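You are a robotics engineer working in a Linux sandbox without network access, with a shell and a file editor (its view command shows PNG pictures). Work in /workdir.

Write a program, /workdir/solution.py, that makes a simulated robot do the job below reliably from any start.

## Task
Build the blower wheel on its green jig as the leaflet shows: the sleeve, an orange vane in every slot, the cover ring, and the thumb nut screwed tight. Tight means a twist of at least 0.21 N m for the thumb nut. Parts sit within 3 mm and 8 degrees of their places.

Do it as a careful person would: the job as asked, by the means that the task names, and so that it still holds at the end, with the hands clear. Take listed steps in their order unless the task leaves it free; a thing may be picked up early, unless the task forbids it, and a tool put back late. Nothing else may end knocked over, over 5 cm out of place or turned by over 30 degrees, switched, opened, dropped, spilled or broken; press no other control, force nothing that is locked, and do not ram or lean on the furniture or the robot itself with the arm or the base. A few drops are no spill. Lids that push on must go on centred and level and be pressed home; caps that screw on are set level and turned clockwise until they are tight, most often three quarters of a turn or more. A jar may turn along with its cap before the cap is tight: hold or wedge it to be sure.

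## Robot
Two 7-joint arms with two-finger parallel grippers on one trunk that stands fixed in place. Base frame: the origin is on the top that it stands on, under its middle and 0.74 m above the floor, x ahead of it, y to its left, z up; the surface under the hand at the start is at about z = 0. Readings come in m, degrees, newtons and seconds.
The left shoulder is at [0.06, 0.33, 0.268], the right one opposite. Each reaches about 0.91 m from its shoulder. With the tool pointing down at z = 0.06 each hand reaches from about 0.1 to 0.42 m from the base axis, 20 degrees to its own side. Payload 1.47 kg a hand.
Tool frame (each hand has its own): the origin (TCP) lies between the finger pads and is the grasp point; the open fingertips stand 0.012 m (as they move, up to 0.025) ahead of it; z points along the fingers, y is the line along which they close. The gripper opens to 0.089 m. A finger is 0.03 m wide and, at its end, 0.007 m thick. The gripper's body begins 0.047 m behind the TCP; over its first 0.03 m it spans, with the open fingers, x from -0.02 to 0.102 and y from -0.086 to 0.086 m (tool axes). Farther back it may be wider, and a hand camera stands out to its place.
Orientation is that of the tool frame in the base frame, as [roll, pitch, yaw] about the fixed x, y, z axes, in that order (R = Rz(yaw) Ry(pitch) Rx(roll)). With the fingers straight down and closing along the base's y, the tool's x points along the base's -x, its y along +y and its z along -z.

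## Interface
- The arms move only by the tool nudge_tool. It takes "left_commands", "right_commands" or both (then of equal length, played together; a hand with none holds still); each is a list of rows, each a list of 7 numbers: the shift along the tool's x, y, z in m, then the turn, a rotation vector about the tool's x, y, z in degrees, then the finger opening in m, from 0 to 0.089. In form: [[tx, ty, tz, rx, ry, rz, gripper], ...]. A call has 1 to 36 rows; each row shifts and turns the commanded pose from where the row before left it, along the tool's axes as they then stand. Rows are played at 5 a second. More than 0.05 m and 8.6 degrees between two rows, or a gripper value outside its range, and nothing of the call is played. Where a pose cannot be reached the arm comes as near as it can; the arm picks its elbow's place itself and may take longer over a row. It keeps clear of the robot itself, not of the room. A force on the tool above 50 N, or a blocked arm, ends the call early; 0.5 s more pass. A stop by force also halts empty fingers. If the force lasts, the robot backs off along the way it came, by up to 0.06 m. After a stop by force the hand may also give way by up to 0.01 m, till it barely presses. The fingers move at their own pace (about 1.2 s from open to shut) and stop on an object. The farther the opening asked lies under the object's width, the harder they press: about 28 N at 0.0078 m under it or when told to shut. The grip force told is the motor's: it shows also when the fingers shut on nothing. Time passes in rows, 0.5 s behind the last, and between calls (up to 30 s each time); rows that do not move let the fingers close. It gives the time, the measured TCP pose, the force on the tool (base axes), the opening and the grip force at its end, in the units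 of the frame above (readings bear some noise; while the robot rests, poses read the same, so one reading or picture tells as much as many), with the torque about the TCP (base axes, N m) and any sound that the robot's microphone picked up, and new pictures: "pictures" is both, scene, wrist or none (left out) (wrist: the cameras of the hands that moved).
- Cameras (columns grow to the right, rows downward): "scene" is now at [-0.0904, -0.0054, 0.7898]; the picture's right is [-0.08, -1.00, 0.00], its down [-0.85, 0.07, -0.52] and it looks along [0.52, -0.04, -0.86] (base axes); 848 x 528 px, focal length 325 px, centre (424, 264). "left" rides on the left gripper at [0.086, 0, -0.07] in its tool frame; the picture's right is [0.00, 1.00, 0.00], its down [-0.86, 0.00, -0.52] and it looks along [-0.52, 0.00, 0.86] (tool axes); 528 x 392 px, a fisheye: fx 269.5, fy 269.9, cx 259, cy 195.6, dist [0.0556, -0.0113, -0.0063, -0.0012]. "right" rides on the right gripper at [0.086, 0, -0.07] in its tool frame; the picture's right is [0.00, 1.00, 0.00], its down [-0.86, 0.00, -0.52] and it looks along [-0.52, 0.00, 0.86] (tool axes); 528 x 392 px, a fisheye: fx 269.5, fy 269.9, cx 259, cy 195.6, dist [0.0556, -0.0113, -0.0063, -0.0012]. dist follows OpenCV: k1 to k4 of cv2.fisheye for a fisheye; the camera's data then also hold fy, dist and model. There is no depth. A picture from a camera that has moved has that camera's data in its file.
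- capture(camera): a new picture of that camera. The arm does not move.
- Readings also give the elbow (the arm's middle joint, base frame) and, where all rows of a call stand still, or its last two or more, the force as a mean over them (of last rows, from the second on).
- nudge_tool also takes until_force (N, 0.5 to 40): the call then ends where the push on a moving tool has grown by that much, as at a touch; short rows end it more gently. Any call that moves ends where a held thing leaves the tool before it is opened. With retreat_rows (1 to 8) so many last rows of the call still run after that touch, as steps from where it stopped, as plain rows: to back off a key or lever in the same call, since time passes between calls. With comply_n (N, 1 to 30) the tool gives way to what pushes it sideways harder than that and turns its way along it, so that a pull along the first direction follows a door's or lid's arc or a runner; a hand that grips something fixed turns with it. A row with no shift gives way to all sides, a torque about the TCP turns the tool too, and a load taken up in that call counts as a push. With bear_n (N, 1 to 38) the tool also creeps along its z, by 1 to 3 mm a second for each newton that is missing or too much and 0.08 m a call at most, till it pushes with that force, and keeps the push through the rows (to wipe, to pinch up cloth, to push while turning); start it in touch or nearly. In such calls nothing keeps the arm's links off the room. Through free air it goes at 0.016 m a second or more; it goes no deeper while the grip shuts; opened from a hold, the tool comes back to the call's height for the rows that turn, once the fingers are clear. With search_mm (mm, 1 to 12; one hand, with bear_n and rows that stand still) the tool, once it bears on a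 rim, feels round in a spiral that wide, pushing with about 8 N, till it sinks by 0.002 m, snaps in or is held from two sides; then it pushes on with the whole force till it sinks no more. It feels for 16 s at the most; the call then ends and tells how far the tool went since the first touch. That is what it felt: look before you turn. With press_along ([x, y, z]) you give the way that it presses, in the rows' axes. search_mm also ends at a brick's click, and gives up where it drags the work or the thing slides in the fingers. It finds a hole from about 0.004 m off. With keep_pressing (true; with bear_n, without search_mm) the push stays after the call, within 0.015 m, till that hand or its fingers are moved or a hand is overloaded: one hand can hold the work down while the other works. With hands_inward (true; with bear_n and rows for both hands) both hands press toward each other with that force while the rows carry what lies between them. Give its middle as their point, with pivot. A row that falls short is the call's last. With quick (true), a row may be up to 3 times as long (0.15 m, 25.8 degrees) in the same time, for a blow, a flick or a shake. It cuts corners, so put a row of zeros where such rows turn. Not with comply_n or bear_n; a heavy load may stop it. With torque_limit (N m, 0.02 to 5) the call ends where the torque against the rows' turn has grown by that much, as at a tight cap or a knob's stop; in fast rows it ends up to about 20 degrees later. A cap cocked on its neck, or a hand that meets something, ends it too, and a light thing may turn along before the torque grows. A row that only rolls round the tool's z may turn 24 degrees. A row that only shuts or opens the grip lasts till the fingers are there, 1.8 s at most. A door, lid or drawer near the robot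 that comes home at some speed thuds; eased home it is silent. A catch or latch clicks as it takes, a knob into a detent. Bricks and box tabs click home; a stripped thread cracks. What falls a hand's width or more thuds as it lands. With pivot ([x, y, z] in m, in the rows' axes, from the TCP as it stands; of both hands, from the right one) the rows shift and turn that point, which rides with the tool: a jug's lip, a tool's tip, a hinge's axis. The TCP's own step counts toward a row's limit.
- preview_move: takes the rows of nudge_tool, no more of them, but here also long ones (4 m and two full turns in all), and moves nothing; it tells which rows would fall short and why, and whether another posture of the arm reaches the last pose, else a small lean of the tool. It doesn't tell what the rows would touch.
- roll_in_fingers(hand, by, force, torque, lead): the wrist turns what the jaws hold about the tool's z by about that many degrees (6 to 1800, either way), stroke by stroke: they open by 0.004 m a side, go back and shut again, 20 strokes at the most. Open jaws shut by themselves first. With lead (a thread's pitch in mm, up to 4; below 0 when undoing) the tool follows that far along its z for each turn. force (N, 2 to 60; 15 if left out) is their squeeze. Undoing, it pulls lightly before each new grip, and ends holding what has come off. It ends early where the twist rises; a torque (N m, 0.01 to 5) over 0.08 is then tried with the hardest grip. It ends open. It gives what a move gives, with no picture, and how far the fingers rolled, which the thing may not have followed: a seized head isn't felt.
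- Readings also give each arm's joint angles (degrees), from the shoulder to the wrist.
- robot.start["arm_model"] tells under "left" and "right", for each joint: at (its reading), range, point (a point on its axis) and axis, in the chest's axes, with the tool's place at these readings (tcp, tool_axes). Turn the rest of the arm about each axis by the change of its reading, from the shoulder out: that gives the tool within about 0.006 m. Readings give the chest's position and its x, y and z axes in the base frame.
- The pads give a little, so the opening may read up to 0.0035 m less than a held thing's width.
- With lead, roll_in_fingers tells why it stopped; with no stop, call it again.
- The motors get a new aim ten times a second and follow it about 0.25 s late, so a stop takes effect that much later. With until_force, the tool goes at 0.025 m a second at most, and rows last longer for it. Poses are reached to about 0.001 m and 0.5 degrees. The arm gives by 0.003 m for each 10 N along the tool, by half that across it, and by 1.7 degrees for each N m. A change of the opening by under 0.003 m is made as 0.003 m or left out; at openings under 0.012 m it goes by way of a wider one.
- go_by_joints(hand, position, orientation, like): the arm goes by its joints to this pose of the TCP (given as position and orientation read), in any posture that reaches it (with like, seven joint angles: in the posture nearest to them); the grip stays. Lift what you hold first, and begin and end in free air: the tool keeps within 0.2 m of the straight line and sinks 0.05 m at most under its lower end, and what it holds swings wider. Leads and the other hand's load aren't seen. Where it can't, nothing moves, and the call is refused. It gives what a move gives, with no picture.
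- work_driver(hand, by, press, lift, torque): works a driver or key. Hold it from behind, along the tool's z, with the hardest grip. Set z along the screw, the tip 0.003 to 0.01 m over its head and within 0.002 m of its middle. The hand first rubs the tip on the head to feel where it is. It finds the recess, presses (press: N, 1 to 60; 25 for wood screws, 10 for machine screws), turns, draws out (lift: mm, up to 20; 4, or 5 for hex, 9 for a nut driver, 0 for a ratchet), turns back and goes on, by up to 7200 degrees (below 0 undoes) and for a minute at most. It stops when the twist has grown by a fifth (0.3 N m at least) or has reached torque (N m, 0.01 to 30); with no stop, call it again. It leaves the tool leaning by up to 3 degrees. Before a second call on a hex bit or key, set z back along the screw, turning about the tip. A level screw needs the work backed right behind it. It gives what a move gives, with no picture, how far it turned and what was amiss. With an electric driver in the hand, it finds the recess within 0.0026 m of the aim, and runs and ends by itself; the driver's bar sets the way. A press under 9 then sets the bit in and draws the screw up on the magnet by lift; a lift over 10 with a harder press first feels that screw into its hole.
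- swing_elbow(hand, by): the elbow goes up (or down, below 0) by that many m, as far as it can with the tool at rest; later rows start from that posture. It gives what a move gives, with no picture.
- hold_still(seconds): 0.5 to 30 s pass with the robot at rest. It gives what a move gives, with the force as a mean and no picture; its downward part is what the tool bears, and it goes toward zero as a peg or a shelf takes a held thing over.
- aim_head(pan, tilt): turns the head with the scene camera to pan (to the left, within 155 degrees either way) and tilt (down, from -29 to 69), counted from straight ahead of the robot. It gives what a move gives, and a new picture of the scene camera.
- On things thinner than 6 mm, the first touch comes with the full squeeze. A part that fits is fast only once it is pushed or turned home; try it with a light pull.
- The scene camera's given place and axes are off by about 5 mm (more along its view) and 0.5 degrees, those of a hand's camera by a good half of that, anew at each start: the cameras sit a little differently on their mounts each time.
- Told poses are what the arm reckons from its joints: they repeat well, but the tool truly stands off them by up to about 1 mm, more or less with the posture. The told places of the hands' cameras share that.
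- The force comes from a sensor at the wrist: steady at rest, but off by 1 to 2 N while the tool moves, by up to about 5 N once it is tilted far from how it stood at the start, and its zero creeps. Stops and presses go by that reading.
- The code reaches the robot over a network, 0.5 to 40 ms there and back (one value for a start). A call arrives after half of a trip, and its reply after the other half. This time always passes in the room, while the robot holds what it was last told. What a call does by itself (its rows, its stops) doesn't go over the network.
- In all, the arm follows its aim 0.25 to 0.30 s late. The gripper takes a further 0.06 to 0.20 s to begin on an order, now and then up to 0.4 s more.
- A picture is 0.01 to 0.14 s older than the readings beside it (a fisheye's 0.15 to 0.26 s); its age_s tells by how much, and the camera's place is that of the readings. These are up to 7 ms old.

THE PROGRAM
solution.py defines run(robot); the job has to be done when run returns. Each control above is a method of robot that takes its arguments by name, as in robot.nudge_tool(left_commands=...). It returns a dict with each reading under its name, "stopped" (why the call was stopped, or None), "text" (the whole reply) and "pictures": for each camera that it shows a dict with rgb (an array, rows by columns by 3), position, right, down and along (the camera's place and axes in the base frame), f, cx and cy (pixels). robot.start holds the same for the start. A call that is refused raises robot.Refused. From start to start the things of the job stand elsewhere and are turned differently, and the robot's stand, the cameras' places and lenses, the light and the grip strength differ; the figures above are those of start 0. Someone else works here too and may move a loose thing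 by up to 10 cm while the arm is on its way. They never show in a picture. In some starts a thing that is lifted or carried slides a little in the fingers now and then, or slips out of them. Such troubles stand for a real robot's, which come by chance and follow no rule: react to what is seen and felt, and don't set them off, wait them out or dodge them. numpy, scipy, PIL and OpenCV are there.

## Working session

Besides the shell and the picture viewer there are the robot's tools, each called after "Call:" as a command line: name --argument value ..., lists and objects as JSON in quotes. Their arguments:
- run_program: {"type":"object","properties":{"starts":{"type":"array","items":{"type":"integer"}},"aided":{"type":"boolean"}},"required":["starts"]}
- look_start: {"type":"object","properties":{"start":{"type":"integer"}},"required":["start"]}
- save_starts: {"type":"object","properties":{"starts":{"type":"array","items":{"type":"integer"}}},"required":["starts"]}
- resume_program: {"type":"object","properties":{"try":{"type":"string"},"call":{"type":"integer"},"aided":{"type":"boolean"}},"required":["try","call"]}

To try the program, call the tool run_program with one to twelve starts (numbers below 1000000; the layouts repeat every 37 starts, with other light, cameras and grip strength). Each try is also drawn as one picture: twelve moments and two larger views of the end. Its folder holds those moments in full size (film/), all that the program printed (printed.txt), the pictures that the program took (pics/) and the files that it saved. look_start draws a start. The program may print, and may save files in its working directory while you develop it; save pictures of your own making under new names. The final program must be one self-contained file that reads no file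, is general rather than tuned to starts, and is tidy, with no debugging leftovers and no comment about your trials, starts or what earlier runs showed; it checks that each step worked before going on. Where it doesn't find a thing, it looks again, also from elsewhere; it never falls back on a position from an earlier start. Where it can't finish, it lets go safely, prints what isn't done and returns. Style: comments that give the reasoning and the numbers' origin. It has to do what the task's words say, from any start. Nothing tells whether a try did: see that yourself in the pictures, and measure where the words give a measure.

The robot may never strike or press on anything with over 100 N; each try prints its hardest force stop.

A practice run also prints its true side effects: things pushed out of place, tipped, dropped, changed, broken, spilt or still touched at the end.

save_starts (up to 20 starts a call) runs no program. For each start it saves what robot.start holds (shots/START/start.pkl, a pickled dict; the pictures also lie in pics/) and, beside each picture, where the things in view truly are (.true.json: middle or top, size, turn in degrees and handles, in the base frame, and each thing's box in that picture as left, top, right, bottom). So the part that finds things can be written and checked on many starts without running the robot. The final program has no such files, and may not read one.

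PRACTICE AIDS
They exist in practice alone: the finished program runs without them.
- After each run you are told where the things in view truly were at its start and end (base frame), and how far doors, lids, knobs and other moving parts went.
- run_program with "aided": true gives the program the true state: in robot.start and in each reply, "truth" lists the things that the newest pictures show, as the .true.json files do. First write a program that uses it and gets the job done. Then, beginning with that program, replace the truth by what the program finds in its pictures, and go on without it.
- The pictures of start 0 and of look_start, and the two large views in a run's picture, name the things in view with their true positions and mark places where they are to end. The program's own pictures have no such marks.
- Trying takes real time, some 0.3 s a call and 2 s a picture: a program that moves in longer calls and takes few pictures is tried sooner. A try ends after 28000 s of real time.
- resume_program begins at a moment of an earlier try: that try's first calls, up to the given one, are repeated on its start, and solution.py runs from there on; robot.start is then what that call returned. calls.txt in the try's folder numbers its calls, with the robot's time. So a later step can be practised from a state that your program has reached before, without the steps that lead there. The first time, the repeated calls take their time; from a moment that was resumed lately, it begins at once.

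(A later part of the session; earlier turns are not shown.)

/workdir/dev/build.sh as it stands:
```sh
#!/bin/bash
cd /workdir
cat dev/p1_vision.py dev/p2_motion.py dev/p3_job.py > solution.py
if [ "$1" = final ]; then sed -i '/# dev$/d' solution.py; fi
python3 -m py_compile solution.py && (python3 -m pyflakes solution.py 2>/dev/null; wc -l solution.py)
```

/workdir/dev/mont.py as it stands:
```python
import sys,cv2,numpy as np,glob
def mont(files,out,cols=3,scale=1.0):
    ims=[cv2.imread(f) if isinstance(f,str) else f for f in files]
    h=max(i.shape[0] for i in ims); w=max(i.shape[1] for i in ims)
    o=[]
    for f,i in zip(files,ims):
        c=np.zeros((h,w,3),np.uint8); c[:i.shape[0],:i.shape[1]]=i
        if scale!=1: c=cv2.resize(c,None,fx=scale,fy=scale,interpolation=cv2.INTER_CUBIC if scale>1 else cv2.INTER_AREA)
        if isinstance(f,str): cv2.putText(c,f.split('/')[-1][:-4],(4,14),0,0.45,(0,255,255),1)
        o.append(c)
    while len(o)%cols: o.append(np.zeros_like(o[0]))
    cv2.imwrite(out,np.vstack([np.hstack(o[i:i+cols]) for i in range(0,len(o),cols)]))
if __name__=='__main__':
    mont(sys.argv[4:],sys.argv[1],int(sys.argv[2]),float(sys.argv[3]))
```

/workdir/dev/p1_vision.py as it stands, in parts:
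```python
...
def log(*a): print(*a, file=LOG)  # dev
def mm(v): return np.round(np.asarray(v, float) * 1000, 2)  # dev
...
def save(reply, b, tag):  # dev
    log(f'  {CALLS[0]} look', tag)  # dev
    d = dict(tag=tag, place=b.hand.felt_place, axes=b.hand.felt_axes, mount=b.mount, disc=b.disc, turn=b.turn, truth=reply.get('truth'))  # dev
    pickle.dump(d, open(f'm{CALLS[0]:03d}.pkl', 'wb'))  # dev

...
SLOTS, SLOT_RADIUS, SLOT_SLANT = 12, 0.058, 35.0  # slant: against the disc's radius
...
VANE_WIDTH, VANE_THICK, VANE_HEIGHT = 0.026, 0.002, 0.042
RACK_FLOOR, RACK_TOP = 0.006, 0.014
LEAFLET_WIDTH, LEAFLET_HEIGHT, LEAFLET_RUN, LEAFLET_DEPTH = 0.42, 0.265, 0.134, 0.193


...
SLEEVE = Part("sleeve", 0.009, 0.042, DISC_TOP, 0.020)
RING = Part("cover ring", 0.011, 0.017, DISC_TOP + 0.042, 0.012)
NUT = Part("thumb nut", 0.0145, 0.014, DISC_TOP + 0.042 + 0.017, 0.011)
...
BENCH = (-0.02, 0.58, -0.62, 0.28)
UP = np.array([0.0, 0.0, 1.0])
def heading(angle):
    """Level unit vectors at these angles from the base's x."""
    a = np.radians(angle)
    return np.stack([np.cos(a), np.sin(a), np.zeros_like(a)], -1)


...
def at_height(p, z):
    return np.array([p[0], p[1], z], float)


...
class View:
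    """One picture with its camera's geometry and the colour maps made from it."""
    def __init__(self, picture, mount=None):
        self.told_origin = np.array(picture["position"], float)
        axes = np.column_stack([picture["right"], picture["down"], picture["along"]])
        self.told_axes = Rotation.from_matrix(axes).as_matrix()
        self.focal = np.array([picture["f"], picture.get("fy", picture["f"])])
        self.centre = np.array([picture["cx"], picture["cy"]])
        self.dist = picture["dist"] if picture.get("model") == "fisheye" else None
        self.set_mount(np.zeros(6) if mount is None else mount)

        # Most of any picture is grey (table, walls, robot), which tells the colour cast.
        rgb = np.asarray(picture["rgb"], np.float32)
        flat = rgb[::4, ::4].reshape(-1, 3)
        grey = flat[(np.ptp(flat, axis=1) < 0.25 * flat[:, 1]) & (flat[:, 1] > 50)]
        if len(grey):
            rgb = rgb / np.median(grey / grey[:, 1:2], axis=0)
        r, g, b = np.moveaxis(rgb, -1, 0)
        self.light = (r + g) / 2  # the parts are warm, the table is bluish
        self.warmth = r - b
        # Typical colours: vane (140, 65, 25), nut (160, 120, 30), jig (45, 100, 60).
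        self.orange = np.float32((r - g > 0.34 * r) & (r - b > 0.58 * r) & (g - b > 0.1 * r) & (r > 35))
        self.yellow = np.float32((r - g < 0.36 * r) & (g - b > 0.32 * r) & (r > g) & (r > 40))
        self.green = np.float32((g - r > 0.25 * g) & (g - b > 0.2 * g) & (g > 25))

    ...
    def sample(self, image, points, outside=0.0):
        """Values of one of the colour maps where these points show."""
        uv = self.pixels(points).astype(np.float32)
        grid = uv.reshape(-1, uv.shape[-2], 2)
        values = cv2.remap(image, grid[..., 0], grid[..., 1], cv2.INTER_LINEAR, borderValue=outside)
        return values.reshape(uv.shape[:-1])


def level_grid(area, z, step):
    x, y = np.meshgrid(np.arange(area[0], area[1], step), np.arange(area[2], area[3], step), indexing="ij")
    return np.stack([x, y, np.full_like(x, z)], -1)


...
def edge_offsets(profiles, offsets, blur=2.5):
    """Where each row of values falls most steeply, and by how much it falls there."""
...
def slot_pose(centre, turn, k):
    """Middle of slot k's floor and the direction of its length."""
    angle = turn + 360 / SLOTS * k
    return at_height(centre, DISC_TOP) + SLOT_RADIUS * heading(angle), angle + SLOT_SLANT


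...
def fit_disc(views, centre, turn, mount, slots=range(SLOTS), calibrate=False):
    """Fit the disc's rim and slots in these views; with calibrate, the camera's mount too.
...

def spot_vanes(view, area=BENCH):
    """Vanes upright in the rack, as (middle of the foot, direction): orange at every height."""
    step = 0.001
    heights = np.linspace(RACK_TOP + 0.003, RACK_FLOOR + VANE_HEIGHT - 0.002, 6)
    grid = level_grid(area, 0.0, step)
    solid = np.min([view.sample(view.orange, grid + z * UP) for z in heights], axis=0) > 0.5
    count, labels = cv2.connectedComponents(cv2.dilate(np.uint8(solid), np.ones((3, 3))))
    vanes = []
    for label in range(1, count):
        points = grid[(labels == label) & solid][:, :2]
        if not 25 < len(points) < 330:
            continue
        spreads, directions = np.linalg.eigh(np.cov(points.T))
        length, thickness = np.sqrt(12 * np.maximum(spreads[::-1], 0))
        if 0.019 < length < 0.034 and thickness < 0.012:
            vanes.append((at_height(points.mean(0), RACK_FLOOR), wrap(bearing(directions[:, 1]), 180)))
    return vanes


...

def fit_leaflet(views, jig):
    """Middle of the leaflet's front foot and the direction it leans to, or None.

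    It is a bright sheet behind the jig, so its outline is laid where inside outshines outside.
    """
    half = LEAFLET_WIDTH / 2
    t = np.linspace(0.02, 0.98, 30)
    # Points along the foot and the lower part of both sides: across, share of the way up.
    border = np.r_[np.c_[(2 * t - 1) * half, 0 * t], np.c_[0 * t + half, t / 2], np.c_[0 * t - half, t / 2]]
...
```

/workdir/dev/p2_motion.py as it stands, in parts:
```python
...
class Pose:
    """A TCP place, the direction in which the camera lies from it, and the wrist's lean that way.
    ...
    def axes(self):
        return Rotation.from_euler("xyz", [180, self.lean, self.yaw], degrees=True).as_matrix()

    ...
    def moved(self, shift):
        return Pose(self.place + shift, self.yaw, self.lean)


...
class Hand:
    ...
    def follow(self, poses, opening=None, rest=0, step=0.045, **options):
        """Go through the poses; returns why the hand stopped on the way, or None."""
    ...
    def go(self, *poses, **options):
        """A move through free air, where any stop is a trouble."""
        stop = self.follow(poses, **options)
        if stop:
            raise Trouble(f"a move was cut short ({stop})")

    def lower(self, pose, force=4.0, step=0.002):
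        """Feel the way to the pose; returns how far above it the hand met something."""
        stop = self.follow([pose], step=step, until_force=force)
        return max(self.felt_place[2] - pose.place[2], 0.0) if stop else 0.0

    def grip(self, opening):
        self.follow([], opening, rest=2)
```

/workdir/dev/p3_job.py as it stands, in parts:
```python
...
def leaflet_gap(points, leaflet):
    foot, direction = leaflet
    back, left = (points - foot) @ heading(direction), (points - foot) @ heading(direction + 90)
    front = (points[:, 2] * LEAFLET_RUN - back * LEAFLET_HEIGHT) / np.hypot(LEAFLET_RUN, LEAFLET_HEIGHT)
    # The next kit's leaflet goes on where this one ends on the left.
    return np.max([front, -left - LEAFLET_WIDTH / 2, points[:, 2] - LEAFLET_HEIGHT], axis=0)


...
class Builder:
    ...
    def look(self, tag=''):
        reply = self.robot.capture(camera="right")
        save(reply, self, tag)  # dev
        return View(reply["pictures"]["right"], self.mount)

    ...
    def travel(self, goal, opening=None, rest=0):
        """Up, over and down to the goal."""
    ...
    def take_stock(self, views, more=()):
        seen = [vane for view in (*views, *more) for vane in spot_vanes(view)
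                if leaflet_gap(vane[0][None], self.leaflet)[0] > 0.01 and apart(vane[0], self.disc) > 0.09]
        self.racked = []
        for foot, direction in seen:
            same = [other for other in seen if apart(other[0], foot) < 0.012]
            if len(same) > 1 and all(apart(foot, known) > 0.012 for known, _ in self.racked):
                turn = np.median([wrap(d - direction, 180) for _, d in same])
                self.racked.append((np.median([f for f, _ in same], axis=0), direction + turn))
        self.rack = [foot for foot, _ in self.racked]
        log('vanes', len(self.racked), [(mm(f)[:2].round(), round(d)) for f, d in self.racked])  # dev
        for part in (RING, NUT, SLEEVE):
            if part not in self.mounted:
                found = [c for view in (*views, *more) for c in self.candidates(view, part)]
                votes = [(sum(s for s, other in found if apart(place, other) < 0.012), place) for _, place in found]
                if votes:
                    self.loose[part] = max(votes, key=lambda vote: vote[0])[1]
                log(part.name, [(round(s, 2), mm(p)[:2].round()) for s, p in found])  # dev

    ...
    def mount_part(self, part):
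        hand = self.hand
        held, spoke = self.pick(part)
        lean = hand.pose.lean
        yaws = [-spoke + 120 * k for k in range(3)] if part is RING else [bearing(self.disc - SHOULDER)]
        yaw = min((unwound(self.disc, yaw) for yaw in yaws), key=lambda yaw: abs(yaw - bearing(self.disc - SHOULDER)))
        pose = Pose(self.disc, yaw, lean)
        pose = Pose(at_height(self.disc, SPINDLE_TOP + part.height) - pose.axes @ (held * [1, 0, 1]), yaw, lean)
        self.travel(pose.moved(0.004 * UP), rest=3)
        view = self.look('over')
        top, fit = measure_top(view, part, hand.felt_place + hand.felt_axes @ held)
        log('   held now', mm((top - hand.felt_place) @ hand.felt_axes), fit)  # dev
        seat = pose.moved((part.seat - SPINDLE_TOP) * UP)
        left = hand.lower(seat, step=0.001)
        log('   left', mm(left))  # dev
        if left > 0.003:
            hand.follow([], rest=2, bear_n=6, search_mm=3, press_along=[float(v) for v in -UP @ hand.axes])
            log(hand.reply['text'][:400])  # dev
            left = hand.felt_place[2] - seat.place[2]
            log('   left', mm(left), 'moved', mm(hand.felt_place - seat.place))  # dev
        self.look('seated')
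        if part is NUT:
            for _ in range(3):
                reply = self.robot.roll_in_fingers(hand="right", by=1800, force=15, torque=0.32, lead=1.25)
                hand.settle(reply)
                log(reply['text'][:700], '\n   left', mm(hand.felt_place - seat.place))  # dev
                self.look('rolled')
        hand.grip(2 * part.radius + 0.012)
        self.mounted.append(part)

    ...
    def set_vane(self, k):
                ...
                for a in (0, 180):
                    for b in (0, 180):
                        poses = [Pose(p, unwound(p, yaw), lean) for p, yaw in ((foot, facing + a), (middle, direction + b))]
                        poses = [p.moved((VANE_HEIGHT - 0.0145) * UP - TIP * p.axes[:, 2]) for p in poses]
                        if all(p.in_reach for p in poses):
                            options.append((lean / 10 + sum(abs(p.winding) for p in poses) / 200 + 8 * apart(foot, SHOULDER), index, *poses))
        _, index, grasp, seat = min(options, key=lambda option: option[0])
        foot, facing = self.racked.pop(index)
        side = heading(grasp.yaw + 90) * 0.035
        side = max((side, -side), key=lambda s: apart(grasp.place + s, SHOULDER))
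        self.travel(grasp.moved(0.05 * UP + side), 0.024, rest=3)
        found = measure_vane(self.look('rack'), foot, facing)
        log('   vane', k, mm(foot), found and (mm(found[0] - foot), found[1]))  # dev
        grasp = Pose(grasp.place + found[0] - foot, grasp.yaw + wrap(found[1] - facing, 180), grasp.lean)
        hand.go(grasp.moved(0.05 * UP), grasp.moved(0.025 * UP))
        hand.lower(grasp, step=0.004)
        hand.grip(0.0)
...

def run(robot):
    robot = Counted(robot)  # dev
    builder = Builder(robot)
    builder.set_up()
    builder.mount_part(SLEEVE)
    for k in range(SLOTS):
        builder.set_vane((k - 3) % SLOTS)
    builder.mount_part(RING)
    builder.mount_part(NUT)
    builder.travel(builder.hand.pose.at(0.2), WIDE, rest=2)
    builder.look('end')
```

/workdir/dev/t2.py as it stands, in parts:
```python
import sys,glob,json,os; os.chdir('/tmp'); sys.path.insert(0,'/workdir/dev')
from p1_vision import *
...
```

```bash
cd /workdir; sed -n 49,100p runs/010_start4/log.txt | cut -c1-170; cat > dev/crop.py <<'E'
import cv2,sys,glob,pickle,os
sys.path.insert(0,'/workdir/dev')
from mont import mont
import numpy as np
# crop.py run tags x0,x1,y0,y1 cols scale [first last]
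run,tags,box,cols,scale=sys.argv[1:6]; x0,x1,y0,y1=map(int,box.split(','))
lo,hi=(int(sys.argv[6]),int(sys.argv[7])) if len(sys.argv)>6 else (0,9999)
ims=[]
for f in sorted(glob.glob(f'/workdir/runs/{run}/m[0-9]*.pkl')):
    n=int(os.path.basename(f)[1:-4]); d=pickle.load(open(f,'rb'))
    if lo<=n<=hi and (tags=='all' or d['tag'] in tags.split(',')):
        im=cv2.imread(f'/workdir/runs/{run}/pics/{n:03d}_right.png')
        if im is None: continue
        im=cv2.resize(im[y0:y1,x0:x1],None,fx=float(scale),fy=float(scale),interpolation=cv2.INTER_CUBIC if float(scale)>=1 else cv2.INTER_AREA)
        cv2.putText(im,f"{n} {d['tag']}",(3,13),0,0.45,(0,255,255),1); ims.append(im)
mont(ims,'/tmp/m.png',int(cols)); print(len(ims))
E
python3 dev/crop.py 010_start4 vover 215,305,160,240 5 3.5
```

```text
  38 t=82 p=[ 289.8 -278.5  108.3] y=1 l=0 e=[-1.  -0.  -0.2] F=[ 0.  -0.2 -0.6] T=[0.03 0.01 0.01] op=0.024 q7=5.7 
  39 look rack
   vane 9 [ 291.49 -313.47    6.  ] (array([-2.75,  0.1 ,  0.  ]), np.float64(-0.2495837752291854))
  40 t=83 p=[ 288.7 -313.9   83.5] y=-0 l=0 e=[-0.  -0.5  0. ] F=[-0.3 -0.1 -0.6] T=[ 0.03 -0.05  0.01] op=0.024 q7=1.1 
  41 t=85 p=[ 288.7 -313.6   58.5] y=-0 l=0 e=[-0.  -0.2  0. ] F=[ 0.2  0.3 -0.5] T=[-0.04  0.03  0.01] op=0.024 q7=1.2 
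  42 t=87 p=[ 288.7 -313.5   58.4] y=-0 l=0 e=[-0.  -0.  -0.1] F=[ 0.1  0.7 -0.5] T=[-0.01  0.01  0.02] op=0.0019 q7=1.2 
  43 look vgrip
  44 t=88 p=[ 288.8 -313.5   70.4] y=-0 l=0 e=[ 0.1 -0.1 -0.1] F=[ 0.3  0.  -0.4] T=[0.01 0.05 0.01] op=0.0019 q7=1.3 
  45 t=92 p=[ 275.3 -233.8   91.7] y=-55 l=0 e=[-0.  -0.8  0.2] F=[ 0.3  0.2 -0.4] T=[-0.02  0.06  0.01] op=0.0019 q7=59.3 
  46 look vover
   local [0.02 0.17 0.  ] 0.5
  47 t=95 p=[ 275.3 -233.5   84.5] y=-55 l=0 e=[-0.  -0.5  9. ] F=[ 0.   0.  -0.2] T=[0.01 0.02 0.01] op=0.0019 q7=59.3 stopped in row 10 (right hand): the force on the t
   VANE 9 left 7.0
  48 t=96 p=[ 275.3 -233.5   84.4] y=-55 l=0 e=[ 0.   0.  -0.1] F=[ 0.  -0.1 -0.5] T=[0.02 0.   0.01] op=0.0122 q7=59.3 
  49 t=97 p=[ 275.3 -232.9  107.9] y=-55 l=0 e=[-0.   0.1  0.4] F=[ 0.2 -0.1 -0.2] T=[0.01 0.03 0.  ] op=0.0122 q7=59.6 
  50 t=98 p=[ 274.9 -233.5  160.1] y=-55 l=0 e=[-0.4 -0.5  0.1] F=[ 0.1  0.1 -0.4] T=[0.   0.01 0.01] op=0.0122 q7=60.2 
  51 t=102 p=[ 290.9 -386.6  108.4] y=-0 l=0 e=[-0.1 -0.  -0.1] F=[-0.1  0.2 -0.6] T=[-0.02 -0.01  0.01] op=0.024 q7=-9.5 
  52 look rack
   vane 10 [ 291.2  -351.56    6.  ] (array([-1.91,  0.78,  0.  ]), np.float64(-0.35719899293541957))
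  53 t=103 p=[ 289.7 -350.2   83.5] y=-0 l=0 e=[0.4 0.6 0. ] F=[0.1 0.5 0. ] T=[-0.06  0.01  0.02] op=0.024 q7=-3.5 
  54 t=104 p=[ 289.  -350.3   58. ] y=-0 l=0 e=[-0.3  0.5 -0.5] F=[ 0.1  0.1 -0.4] T=[0.   0.01 0.02] op=0.024 q7=-3.6 
  55 t=106 p=[ 289.  -350.6   57.8] y=-0 l=0 e=[-0.2  0.  -0.5] F=[-0.1 -1.8 -0.4] T=[-0.08  0.    0.04] op=0.0019 q7=-3.4 
  56 look vgrip
  57 t=107 p=[ 288.9 -349.9   71. ] y=-0 l=0 e=[-0.4  0.9  0.5] F=[ 0.3  0.  -0.2] T=[0.01 0.05 0.01] op=0.0019 q7=-3.5 
  58 t=110 p=[ 304.1 -225.6   92. ] y=-25 l=0 e=[-0.2 -0.3  0.5] F=[ 0.1  0.1 -0.4] T=[0.   0.02 0.01] op=0.0019 q7=36.0 
  59 look vover
   local [0.06 0.22 0.  ] 0.525
  60 t=113 p=[ 304.6 -225.3   83.9] y=-25 l=0 e=[ 0.3 -0.   8.4] F=[ 0.4  0.1 -0.4] T=[-0.02  0.07  0.01] op=0.0019 q7=36.1 stopped in row 10 (right hand): the force on t
   VANE 10 left 6.4
  61 t=114 p=[ 304.6 -225.3   83.8] y=-25 l=0 e=[ 0.   0.  -0.1] F=[ 0.6  0.1 -0.4] T=[-0.02  0.09  0.01] op=0.0122 q7=36.5 
  62 t=115 p=[ 304.3 -225.2  107.6] y=-25 l=0 e=[-0.   0.1  0.1] F=[ 0.3 -0.1 -0.3] T=[0.02 0.05 0.01] op=0.0122 q7=36.4 
  63 t=116 p=[ 303.8 -225.3  160.1] y=-25 l=0 e=[-0.5 -0.   0.1] F=[ 0.4  0.1 -0.6] T=[-0.02  0.06  0.01] op=0.0122 q7=36.0 
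  64 t=119 p=[ 345.9 -278.1  108.7] y=1 l=0 e=[ 0.3 -0.2  0.2] F=[ 0.6  0.  -0.5] T=[0.01 0.09 0.01] op=0.024 q7=5.9 
  65 look rack
   vane 11 [ 345.99 -312.91    6.  ] (array([-0.94, -0.56,  0.  ]), np.float64(-0.16189105295373474))
  66 t=120 p=[ 344.7 -313.8   83.2] y=-0 l=0 e=[-0.3 -0.3 -0.3] F=[ 0.5  0.2 -0.3] T=[-0.02  0.06  0.01] op=0.024 q7=1.2 
  67 t=122 p=[ 345.  -313.5   58. ] y=-0 l=0 e=[-0.  -0.  -0.5] F=[ 0.3  0.  -0.1] T=[0.01 0.05 0.  ] op=0.024 q7=1.5 
  68 t=124 p=[ 345.2 -313.5   58.1] y=-0 l=0 e=[ 0.2 -0.  -0.2] F=[ 0.3  0.2 -0.3] T=[-0.02  0.05  0.01] op=0.0019 q7=1.7 
  69 look vgrip
  70 t=125 p=[ 344.8 -313.4   71. ] y=-0 l=0 e=[-0.2  0.1  0.5] F=[-0.5 -0.2  0.1] T=[ 0.03 -0.07  0.  ] op=0.0019 q7=1.6 
  71 t=128 p=[ 325.  -204.1   91.6] y=5 l=0 e=[-0.6  0.   0.1] F=[ 0.3  0.3 -0.5] T=[-0.04  0.05  0.01] op=0.0019 q7=13.2 
  72 look vover
   local [-0.16  0.28  0.  ] 0.475
  73 t=131 p=[ 325.3 -204.1   83.6] y=5 l=0 e=[-0.3  0.   8.1] F=[ 0.5  0.  -0.8] T=[0.01 0.07 0.  ] op=0.0019 q7=13.4 stopped in row 10 (right hand): the force on the to
   VANE 11 left 6.1
  74 t=132 p=[ 325.7 -204.1   83.6] y=5 l=0 e=[0.4 0.  0. ] F=[ 0.2  0.4 -0.4] T=[-0.05  0.03  0.  ] op=0.0122 q7=13.1 
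  75 t=133 p=[ 325.5 -204.   107.5] y=5 l=0 e=[-0.1  0.1 -0. ] F=[ 0.7  0.3 -0.4] T=[-0.04  0.11  0.01] op=0.0122 q7=12.8 
  76 t=134 p=[ 326.  -204.   160.1] y=5 l=0 e=[0.4 0.1 0.1] F=[ 0.5  0.  -0.3] T=[0.01 0.08 0.01] op=0.0122 q7=12.3 
  77 t=137 p=[ 347.9 -386.2  108.7] y=1 l=0 e=[ 0.3 -0.   0.2] F=[ 0.4  0.1 -0.3] T=[-0.01  0.04  0.01] op=0.024 q7=-10.0 
  78 look rack
   vane 0 [ 347.01 -351.18    6.  ] (array([-1.96,  0.01,  0.  ]), np.float64(-0.3167885409724039))
  79 t=138 p=[ 344.8 -350.4   83.4] y=-0 l=0 e=[-0.2  0.8 -0.1] F=[ 0.4 -0.2 -0.4] T=[0.03 0.07 0.01] op=0.024 q7=-3.7 
1[ WARN:0@0.021] global loadsave.cpp:275 findDecoder imread_('/workdir/runs/010_start4/pics/046_right.png'): can't open/read file: check file path/integrity
[ WARN:0@0.022] global loadsave.cpp:275 findDecoder imread_('/workdir/runs/010_start4/pics/059_right.png'): can't open/read file: check file path/integrity
[ WARN:0@0.024] global loadsave.cpp:275 findDecoder imread_('/workdir/runs/010_start4/pics/072_right.png'): can't open/read file: check file path/integrity
[ WARN:0@0.036] global loadsave.cpp:275 findDecoder imread_('/workdir/runs/010_start4/pics/098_right.png'): can't open/read file: check file path/integrity
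```

View /tmp/m.png

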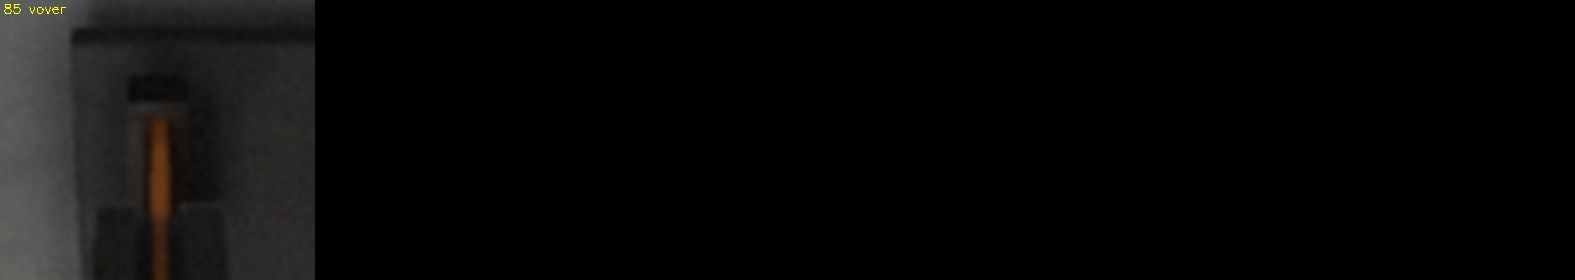

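```bash
cd /workdir; df -h /workdir | tail -1; nproc; cat > dev/dl.py <<'E'
import sys,glob,json,os,pickle
cwd=os.getcwd(); os.chdir('/tmp'); sys.path.insert(0,'/workdir/dev')
exec(open('/workdir/solution.py').read()); os.chdir(cwd)
from mont import mont
def recs(run,tags=None):
    """records of a run, with their pictures"""
    ms=sorted(glob.glob(f'/workdir/runs/{run}/m[0-9]*.pkl'),key=lambda f:int(os.path.basename(f)[1:-4]))
    ps=[f for f in sorted(glob.glob(f'/workdir/runs/{run}/pics/*_right.png'),key=lambda f:int(os.path.basename(f).split('_')[0])) if not f.endswith('/000_right.png')]
    out=[]
    for i,m in enumerate(ms):
        d=pickle.load(open(m,'rb')); d['n']=int(os.path.basename(m)[1:-4])
        if tags and d['tag'] not in tags.split(','): continue
        if 'png' in d:
            p=d['pic']; p['rgb']=cv2.imdecode(d['png'],1)
        else:
            p=json.load(open(ps[i][:-4]+'.json')); p['rgb']=cv2.imread(ps[i])[...,::-1].copy()
        d['pic']=p; out.append(d)
    return out
E
cat > dev/crop.py <<'E'
import sys; sys.path.insert(0,'/workdir/dev')
from dl import *
# crop.py run[,run] tags x0,x1,y0,y1 cols scale [first last]
runs,tags,box,cols,scale=sys.argv[1:6]; x0,x1,y0,y1=map(int,box.split(','))
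lo,hi=(int(sys.argv[6]),int(sys.argv[7])) if len(sys.argv)>6 else (0,9999)
ims=[]
for run in runs.split(','):
  for d in recs(run,None if tags=='all' else tags):
    if lo<=d['n']<=hi:
        im=cv2.resize(d['pic']['rgb'][y0:y1,x0:x1,::-1],None,fx=float(scale),fy=float(scale),interpolation=cv2.INTER_CUBIC if float(scale)>=1 else cv2.INTER_AREA)
        cv2.putText(im,f"{run.split('start')[1]}:{d['n']} {d['tag']}",(3,13),0,0.45,(0,255,255),1); ims.append(im)
mont(ims,'/tmp/m.png',int(cols)); print(len(ims))
E
ls runs/010_start4/pics/*.png | wc -l; ls runs/010_start4/m*.pkl | wc -l; du -sh runs/010_start4; python3 dev/crop.py 010_start4,010_start2 vover 225,305,160,240 5 3.5
```

```text
/dev/vda        252G  1.8G   80G   3% /
2
32
28
15M	runs/010_start4
10
```

View /tmp/m.png

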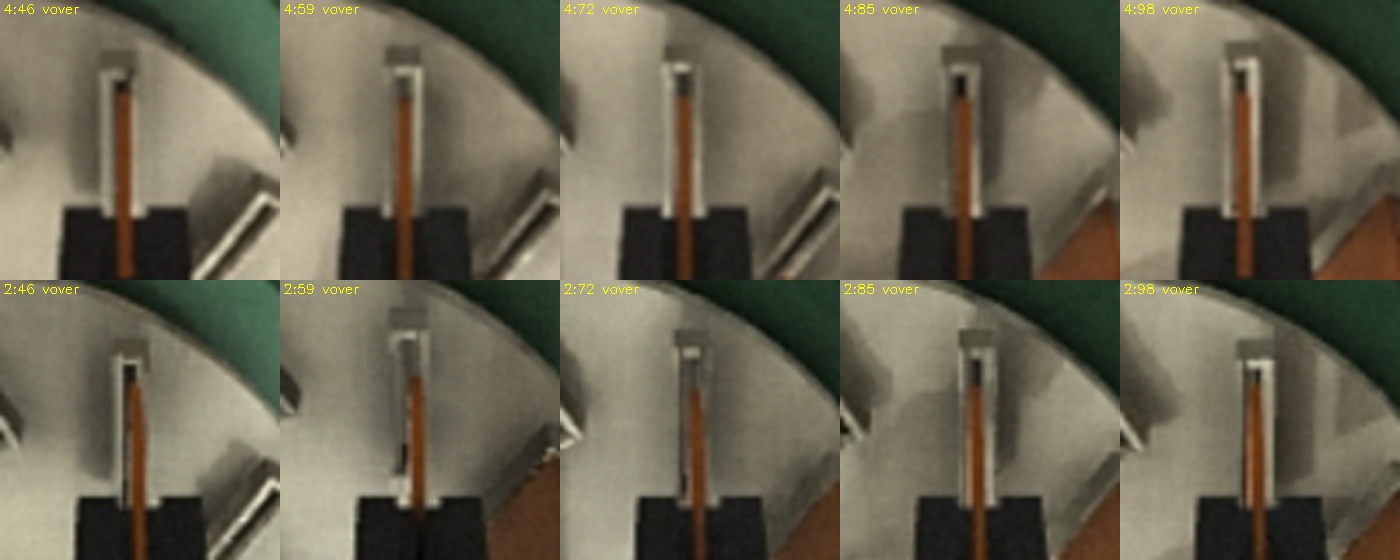

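```bash
cd /workdir; cat > dev/t3.py <<'E'
import sys; sys.path.insert(0,'/workdir/dev')
from dl import *
def redness(p):
    v=View(p); return v
def vane_corner(view, red, corner, axes):
    across, down = np.linspace(-0.004, 0.004, 41), np.linspace(-0.014, 0.016, 121)
    image = view.sample(red, corner + across[:, None, None] * axes[:, 1] + down[:, None] * axes[:, 2])
    stripe = np.maximum(image[:, down < -0.006].mean(1) - np.median(image), 0)
    weights = np.maximum(stripe - stripe.max() / 2, 0)
    y = across @ weights / weights.sum()
    line = image[abs(across - y) < 0.0012].mean(0)
    z, fall = edge_offsets(line[None], down, blur=3)
    return y, z[0], fall[0], stripe.max()
for run in ('010_start1','010_start2','010_start4'):
    R=recs(run,'vgrip,vover')
    for g,o in zip(R[::2],R[1::2]):
        xs=np.array([0.234,0.29,0.346]); tx=xs[abs(xs-g['place'][0]).argmin()]
        v=View(o['pic'],o['mount']); rgb=np.float32(o['pic']['rgb']); red=rgb[...,0]-rgb[...,1]
        hang=g['place'][2]-0.006
        ax=o['axes']; foot=(np.array([tx,g['place'][1],0.006])-g['place'])@g['axes']
        corner=o['place']+ax@(foot*[1,0,1]+0.013*g['axes'][0])
        y,z,fall,m=vane_corner(v,red,corner,ax)
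        print(run,o['n'],'true foot',mm(foot),'seen y',mm(y),'dz',mm(z),round(fall),round(m), 'discx',mm(o['disc'][0]))
E
python3 dev/t3.py; python3 - <<'E'
import sys; sys.path.insert(0,'/workdir/dev')
from dl import *
ims=[]
for run in ('010_start1','010_start2','010_start4'):
    R=recs(run); mount=R[-1]['mount']
    V=[View(d['pic'],mount) for d in R if d['tag'] in('survey',)]
    ims+= [R[0]['pic']['rgb'][60:260,130:330,::-1],np.uint8(255*np.dstack([V[0].orange]*3))[60:260,130:330],R[1]['pic']['rgb'][60:260,328:528,::-1],np.uint8(255*np.dstack([V[1].orange]*3))[60:260,328:528]]
mont(ims,'/tmp/m.png',4,1.7)
E
```

```text
010_start1 45 true foot [ 1.5 -0.1 52.6] seen y -0.45 dz -2.19 12 27 discx 274.86
010_start2 46 true foot [ 1.59 -0.1  52.2 ] seen y 0.39 dz -0.37 14 38 discx 274.74
010_start2 59 true foot [ 4.62 -0.1  51.67] seen y 0.04 dz -0.36 10 40 discx 274.74
010_start2 72 true foot [ 0.79  0.01 52.  ] seen y -0.19 dz -0.73 9 37 discx 274.74
010_start2 85 true foot [ 0.99 -0.   52.  ] seen y -0.01 dz -0.31 13 40 discx 274.74
010_start2 98 true foot [ 1.9   0.09 52.3 ] seen y -0.19 dz -1.58 14 43 discx 274.74
010_start4 46 true foot [ 1.21 -0.01 52.4 ] seen y 0.39 dz 0.36 15 39 discx 275.44
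010_start4 59 true foot [ 1.09 -0.1  51.8 ] seen y 0.19 dz -0.12 12 38 discx 275.44
010_start4 72 true foot [ 0.8  -0.09 52.1 ] seen y 0.33 dz -0.44 14 37 discx 275.44
010_start4 85 true foot [ 0.68  0.09 52.1 ] seen y -0.12 dz -0.19 14 37 discx 275.44
010_start4 98 true foot [ 0.9  -0.19 52.7 ] seen y -0.15 dz 0.86 16 41 discx 275.44
```

View /tmp/m.png

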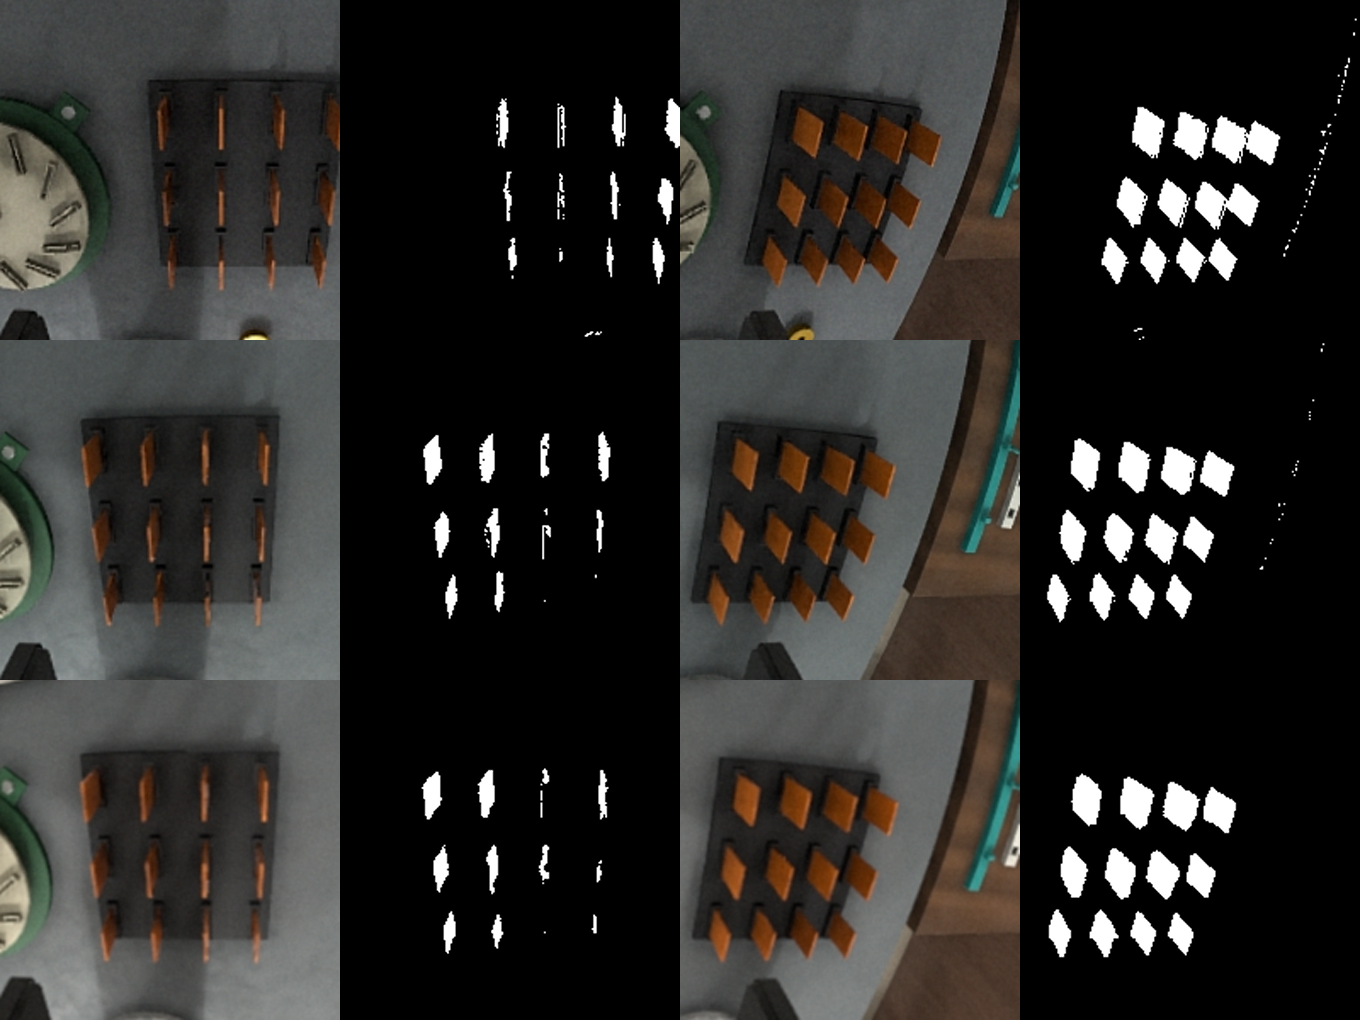

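```bash
cd /workdir; python3 - <<'E'
s=open('/workdir/dev/p1_vision.py').read()
a=s.index('def spot_vanes'); b=s.index('def fit_leaflet')
new='''def rack_feet(pose):
    """Middles of the vanes' feet in a rack at this x, y and direction."""
    along, across = np.meshgrid(RACK_PITCH[0] * np.arange(-1, 2), RACK_PITCH[1] * np.arange(-1.5, 2))
    return (at_height(pose, RACK_FLOOR) + along.reshape(-1, 1) * heading(pose[2])
            + across.reshape(-1, 1) * heading(pose[2] + 90))


def vane_shows(view, foot, direction):
    """How much of an upright vane's upper half is orange there (0 to 1); nan outside the picture."""
    face = (foot + np.linspace(0.022, VANE_HEIGHT - 0.003, 6)[:, None, None] * UP
            + np.linspace(-0.010, 0.010, 7)[:, None] * heading(direction))
    return float(view.sample(view.orange, face, np.nan).mean())


def vane_contrast(view, feet, direction):
    """How much redder the picture is just inside the upright vanes' outlines than just outside."""
    u, n = heading(direction), heading(direction + 90)
    sight = feet + 0.03 * UP - view.origin
    facing, ahead = np.sign(sight @ n)[:, None], np.sign(sight @ u)[:, None]
    steps = np.linspace(-1, 1, 5)[:, None, None]
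    # The outline runs along the far top edge and two diagonally opposite upright edges.
    corner = VANE_WIDTH / 2 * ahead * u - VANE_THICK / 2 * facing * n
    edges = [(feet + VANE_HEIGHT * UP + VANE_THICK / 2 * facing * n + 0.010 * steps * u, u, UP)]
    edges += [(feet + end * corner + (0.027 + 0.011 * steps) * UP, UP, end * corner) for end in (1, -1)]
    total = 0.0
    for points, run, outward in edges:
        normal = np.cross(sight, run)
        normal *= np.sign((normal * outward).sum(1, keepdims=True)) / np.linalg.norm(normal, axis=1, keepdims=True)
        margin = normal * np.linalg.norm(sight, axis=1, keepdims=True) * 1.2 / view.focal[0]
        fall = view.sample(view.redness, points - margin, np.nan) - view.sample(view.redness, points + margin, np.nan)
        # Seen edge on, a vane is a mere line.
        total += np.nansum(fall * (abs(sight @ n) > 0.2 * np.linalg.norm(sight, axis=1)))
    return total


def fit_rack(views, free):
    """x, y and direction of the rack, or None; free(points) tells where on the table it can be."""
    step = 0.002
    grid = level_grid(BENCH, 0.0, step)
    heights = np.linspace(RACK_TOP + 0.004, RACK_FLOOR + VANE_HEIGHT - 0.003, 5)
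    # Over a vane's foot it is orange at every height.
    solid = sum(np.min([view.sample(view.orange, grid + z * UP) for z in heights], axis=0) for view in views)
    solid = cv2.GaussianBlur(np.float32(solid * free(grid)), (0, 0), 1)
    best = (0.0, None)
    for direction in range(-90, 90, 3):
        points = rack_feet((0, 0, direction))[:, None] + np.linspace(-0.01, 0.01, 5)[:, None] * heading(direction)
        kernel = np.zeros((101, 101), np.float32)
        kernel[tuple(np.round(points[..., :2].reshape(-1, 2) / step).astype(int).T + 50)] = 1
        score = cv2.filter2D(solid, -1, kernel, borderType=cv2.BORDER_CONSTANT)
        if score.max() > best[0]:
            best = (score.max(), np.r_[grid.reshape(-1, 3)[score.argmax(), :2], direction])
    if best[0] < 2:
        return None
    return minimize(lambda p: -sum(vane_contrast(view, rack_feet(p), p[2]) for view in views), best[1],
                    method="Nelder-Mead", options={"initial_simplex": best[1] + np.r_[[[0, 0, 0]], np.diag([0.002, 0.002, 1.5])],
                                                   "xatol": 1e-4, "maxfev": 120}).x


def vane_corner(view, corner, axes):
    """How far a held vane's near lower corner lies from where it is expected, along the tool's y and z.

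    The camera sees the vane edge on, as a red stripe that ends at that corner.
    """
    across, down = np.linspace(-0.004, 0.004, 41), np.linspace(-0.016, 0.024, 161)
    image = view.sample(view.redness, corner + across[:, None, None] * axes[:, 1] + down[:, None] * axes[:, 2])
    stripe = image[:, down < -0.008].mean(1)
    stripe = stripe - np.percentile(stripe, 20)
    if stripe.max() < 10:
        return None
    y = np.average(across, weights=np.maximum(stripe - stripe.max() / 2, 0))
    return y, edge_offsets(image[None, abs(across - y) < 0.0012].mean(1), down, blur=3)[0][0]


'''
s=s[:a]+new+s[b:]
s=s.replace("RACK_FLOOR, RACK_TOP = 0.006, 0.014\n","RACK_FLOOR, RACK_TOP = 0.006, 0.014\nRACK_PITCH = 0.056, 0.038  # three pockets along the vanes' width, four across\n")
s=s.replace("        self.warmth = r - b\n","        self.warmth, self.redness = r - b, r - g\n")
s=s.replace("    pickle.dump(d, open","    p = dict(reply['pictures']['right']); d['png'] = cv2.imencode('.png', p.pop('rgb'))[1]; d['pic'] = p  # dev\n    pickle.dump(d, open")
open('/workdir/dev/p1_vision.py','w').write(s)
E
dev/build.sh; cat > dev/t3.py <<'E'
import sys; sys.path.insert(0,'/workdir/dev')
from dl import *
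for run in ('010_start1','010_start2','010_start4'):
    R=recs(run); mount=R[-1]['mount']; disc=R[-1]['disc']
    S=[View(d['pic'],mount) for d in R if d['tag']=='survey']; D=[View(d['pic'],mount) for d in R if d['tag']=='disc']
    for V in (S,D,S+D):
        t=time.time(); p=fit_rack(V,lambda g:g[...,0]<0.41); print(run,mm(disc[:2]),mm(p[:2]),p[2].round(2),round(time.time()-t,1))
    print(np.nanmax([[vane_shows(v,f,p[2]) for f in rack_feet(p)] for v in S+D],0))
E
python3 dev/t3.py
```

```text
927 solution.py
010_start1 [ 274.86 -224.84] [ 289.72 -420.52] -0.0 0.6
010_start1 [ 274.86 -224.84] [ 289.84 -420.31] -0.0 0.7
010_start1 [ 274.86 -224.84] [ 289.86 -420.32] 0.02 1.0
[1. 1. 1. 1. 1. 1. 1. 1. 1. 1. 1. 1.]
010_start2 [ 274.74 -175.1 ] [ 289.75 -370.49] 0.05 0.5
010_start2 [ 274.74 -175.1 ] [ 289.78 -370.77] 0.05 0.6
010_start2 [ 274.74 -175.1 ] [ 289.73 -370.64] 0.06 0.9
[1. 1. 1. 1. 1. 1. 1. 1. 1. 1. 1. 1.]
010_start4 [ 275.44 -175.  ] [ 289.92 -370.3 ] -0.08 0.5
010_start4 [ 275.44 -175.  ] [ 289.99 -370.5 ] -0.09 0.6
010_start4 [ 275.44 -175.  ] [ 290.   -370.38] -0.1 0.9
[1. 1. 1. 1. 1. 1. 1. 1. 1. 1. 1. 1.]
```

```bash
cd /workdir; python3 - <<'E'
s=open('/workdir/dev/p3_job.py').read()
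a=s.index("        seen = [vane for view"); b=s.index("        for part in (RING, NUT, SLEEVE):")
s=s[:a]+'''        rack = fit_rack([*views, *more], lambda p: (leaflet_gap(p, self.leaflet) > 0.01) & (np.linalg.norm(p - self.disc, axis=-1) > 0.09))
        self.rack = list(rack_feet(rack))
        self.racked = [(foot, rack[2]) for foot in self.rack if any(vane_shows(view, foot, rack[2]) > 0.8 for view in views)]
        log('rack', mm(rack[:2]), rack[2], len(self.racked))  # dev
'''+s[b:]
s=s.replace("points[:, 2] * LEAFLET_RUN","points[..., 2] * LEAFLET_RUN").replace("points[:, 2] - LEAFLET_HEIGHT]","points[..., 2] - LEAFLET_HEIGHT]")
a=s.index("        side = heading(grasp.yaw + 90) * 0.035"); b=s.index("def run(robot)")
s=s[:a]+'''        self.travel(grasp.moved(0.025 * UP), 0.024)
        hand.lower(grasp, step=0.004)
        hand.grip(0.0)
        held = (foot - hand.felt_place) @ hand.felt_axes * [1, 0, 1]
        corner = held + VANE_WIDTH / 2 * heading(grasp.yaw) @ grasp.axes
        self.look('vgrip')
        hand.go(grasp.moved(0.012 * UP), step=0.004)
        seat = Pose(middle - seat.axes @ held, seat.yaw, seat.lean)
        self.travel(seat.moved(0.014 * UP), rest=3)
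        view = self.look('vover')
        log('   corner', vane_corner(view, hand.felt_place + hand.felt_axes @ corner, hand.felt_axes), mm(held))  # dev
        r = fit_disc([view], self.disc, self.turn, self.mount, [j for j in range(SLOTS) if j != k and j not in self.filled])  # dev
        log('   local', mm(slot_pose(r[0], r[1], k)[0] - middle), r[3])  # dev
        left = hand.lower(seat.moved(-0.002 * UP), step=0.001) - 0.002
        log('   VANE', k, 'left', mm(left), 'lean', seat.lean)  # dev
        if left > 0.002:
            hand.follow([], rest=2, bear_n=6, search_mm=2, press_along=[float(v) for v in -UP @ hand.axes])
            log('   searched', mm((hand.felt_place - seat.place) @ seat.axes))  # dev
        hand.grip(0.0125)
        self.filled.append(k)
        hand.go(hand.pose.moved(0.03 * UP), step=0.01)


'''+s[b:]
s=s.replace("log(hand.reply['text'][:400])","log(hand.reply['text'][-300:])").replace("log(reply['text'][:700], ","log(reply['stopped'], '|', [l for l in reply['text'].split('\\n') if not l.startswith(('left_', 'chest', 'head', 'right_j', 'right_e'))], ")
open('/workdir/dev/p3_job.py','w').write(s)
s=open('/workdir/dev/p1_vision.py').read()
s=s.replace("    return y, edge_offsets(image[None, abs(across - y) < 0.0012].mean(1), down, blur=3)[0][0]","    return np.array([y, edge_offsets(image[None, abs(across - y) < 0.0012].mean(1), down, blur=3)[0][0]])")
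open('/workdir/dev/p1_vision.py','w').write(s)
E
dev/build.sh
```

```text
922 solution.py
```

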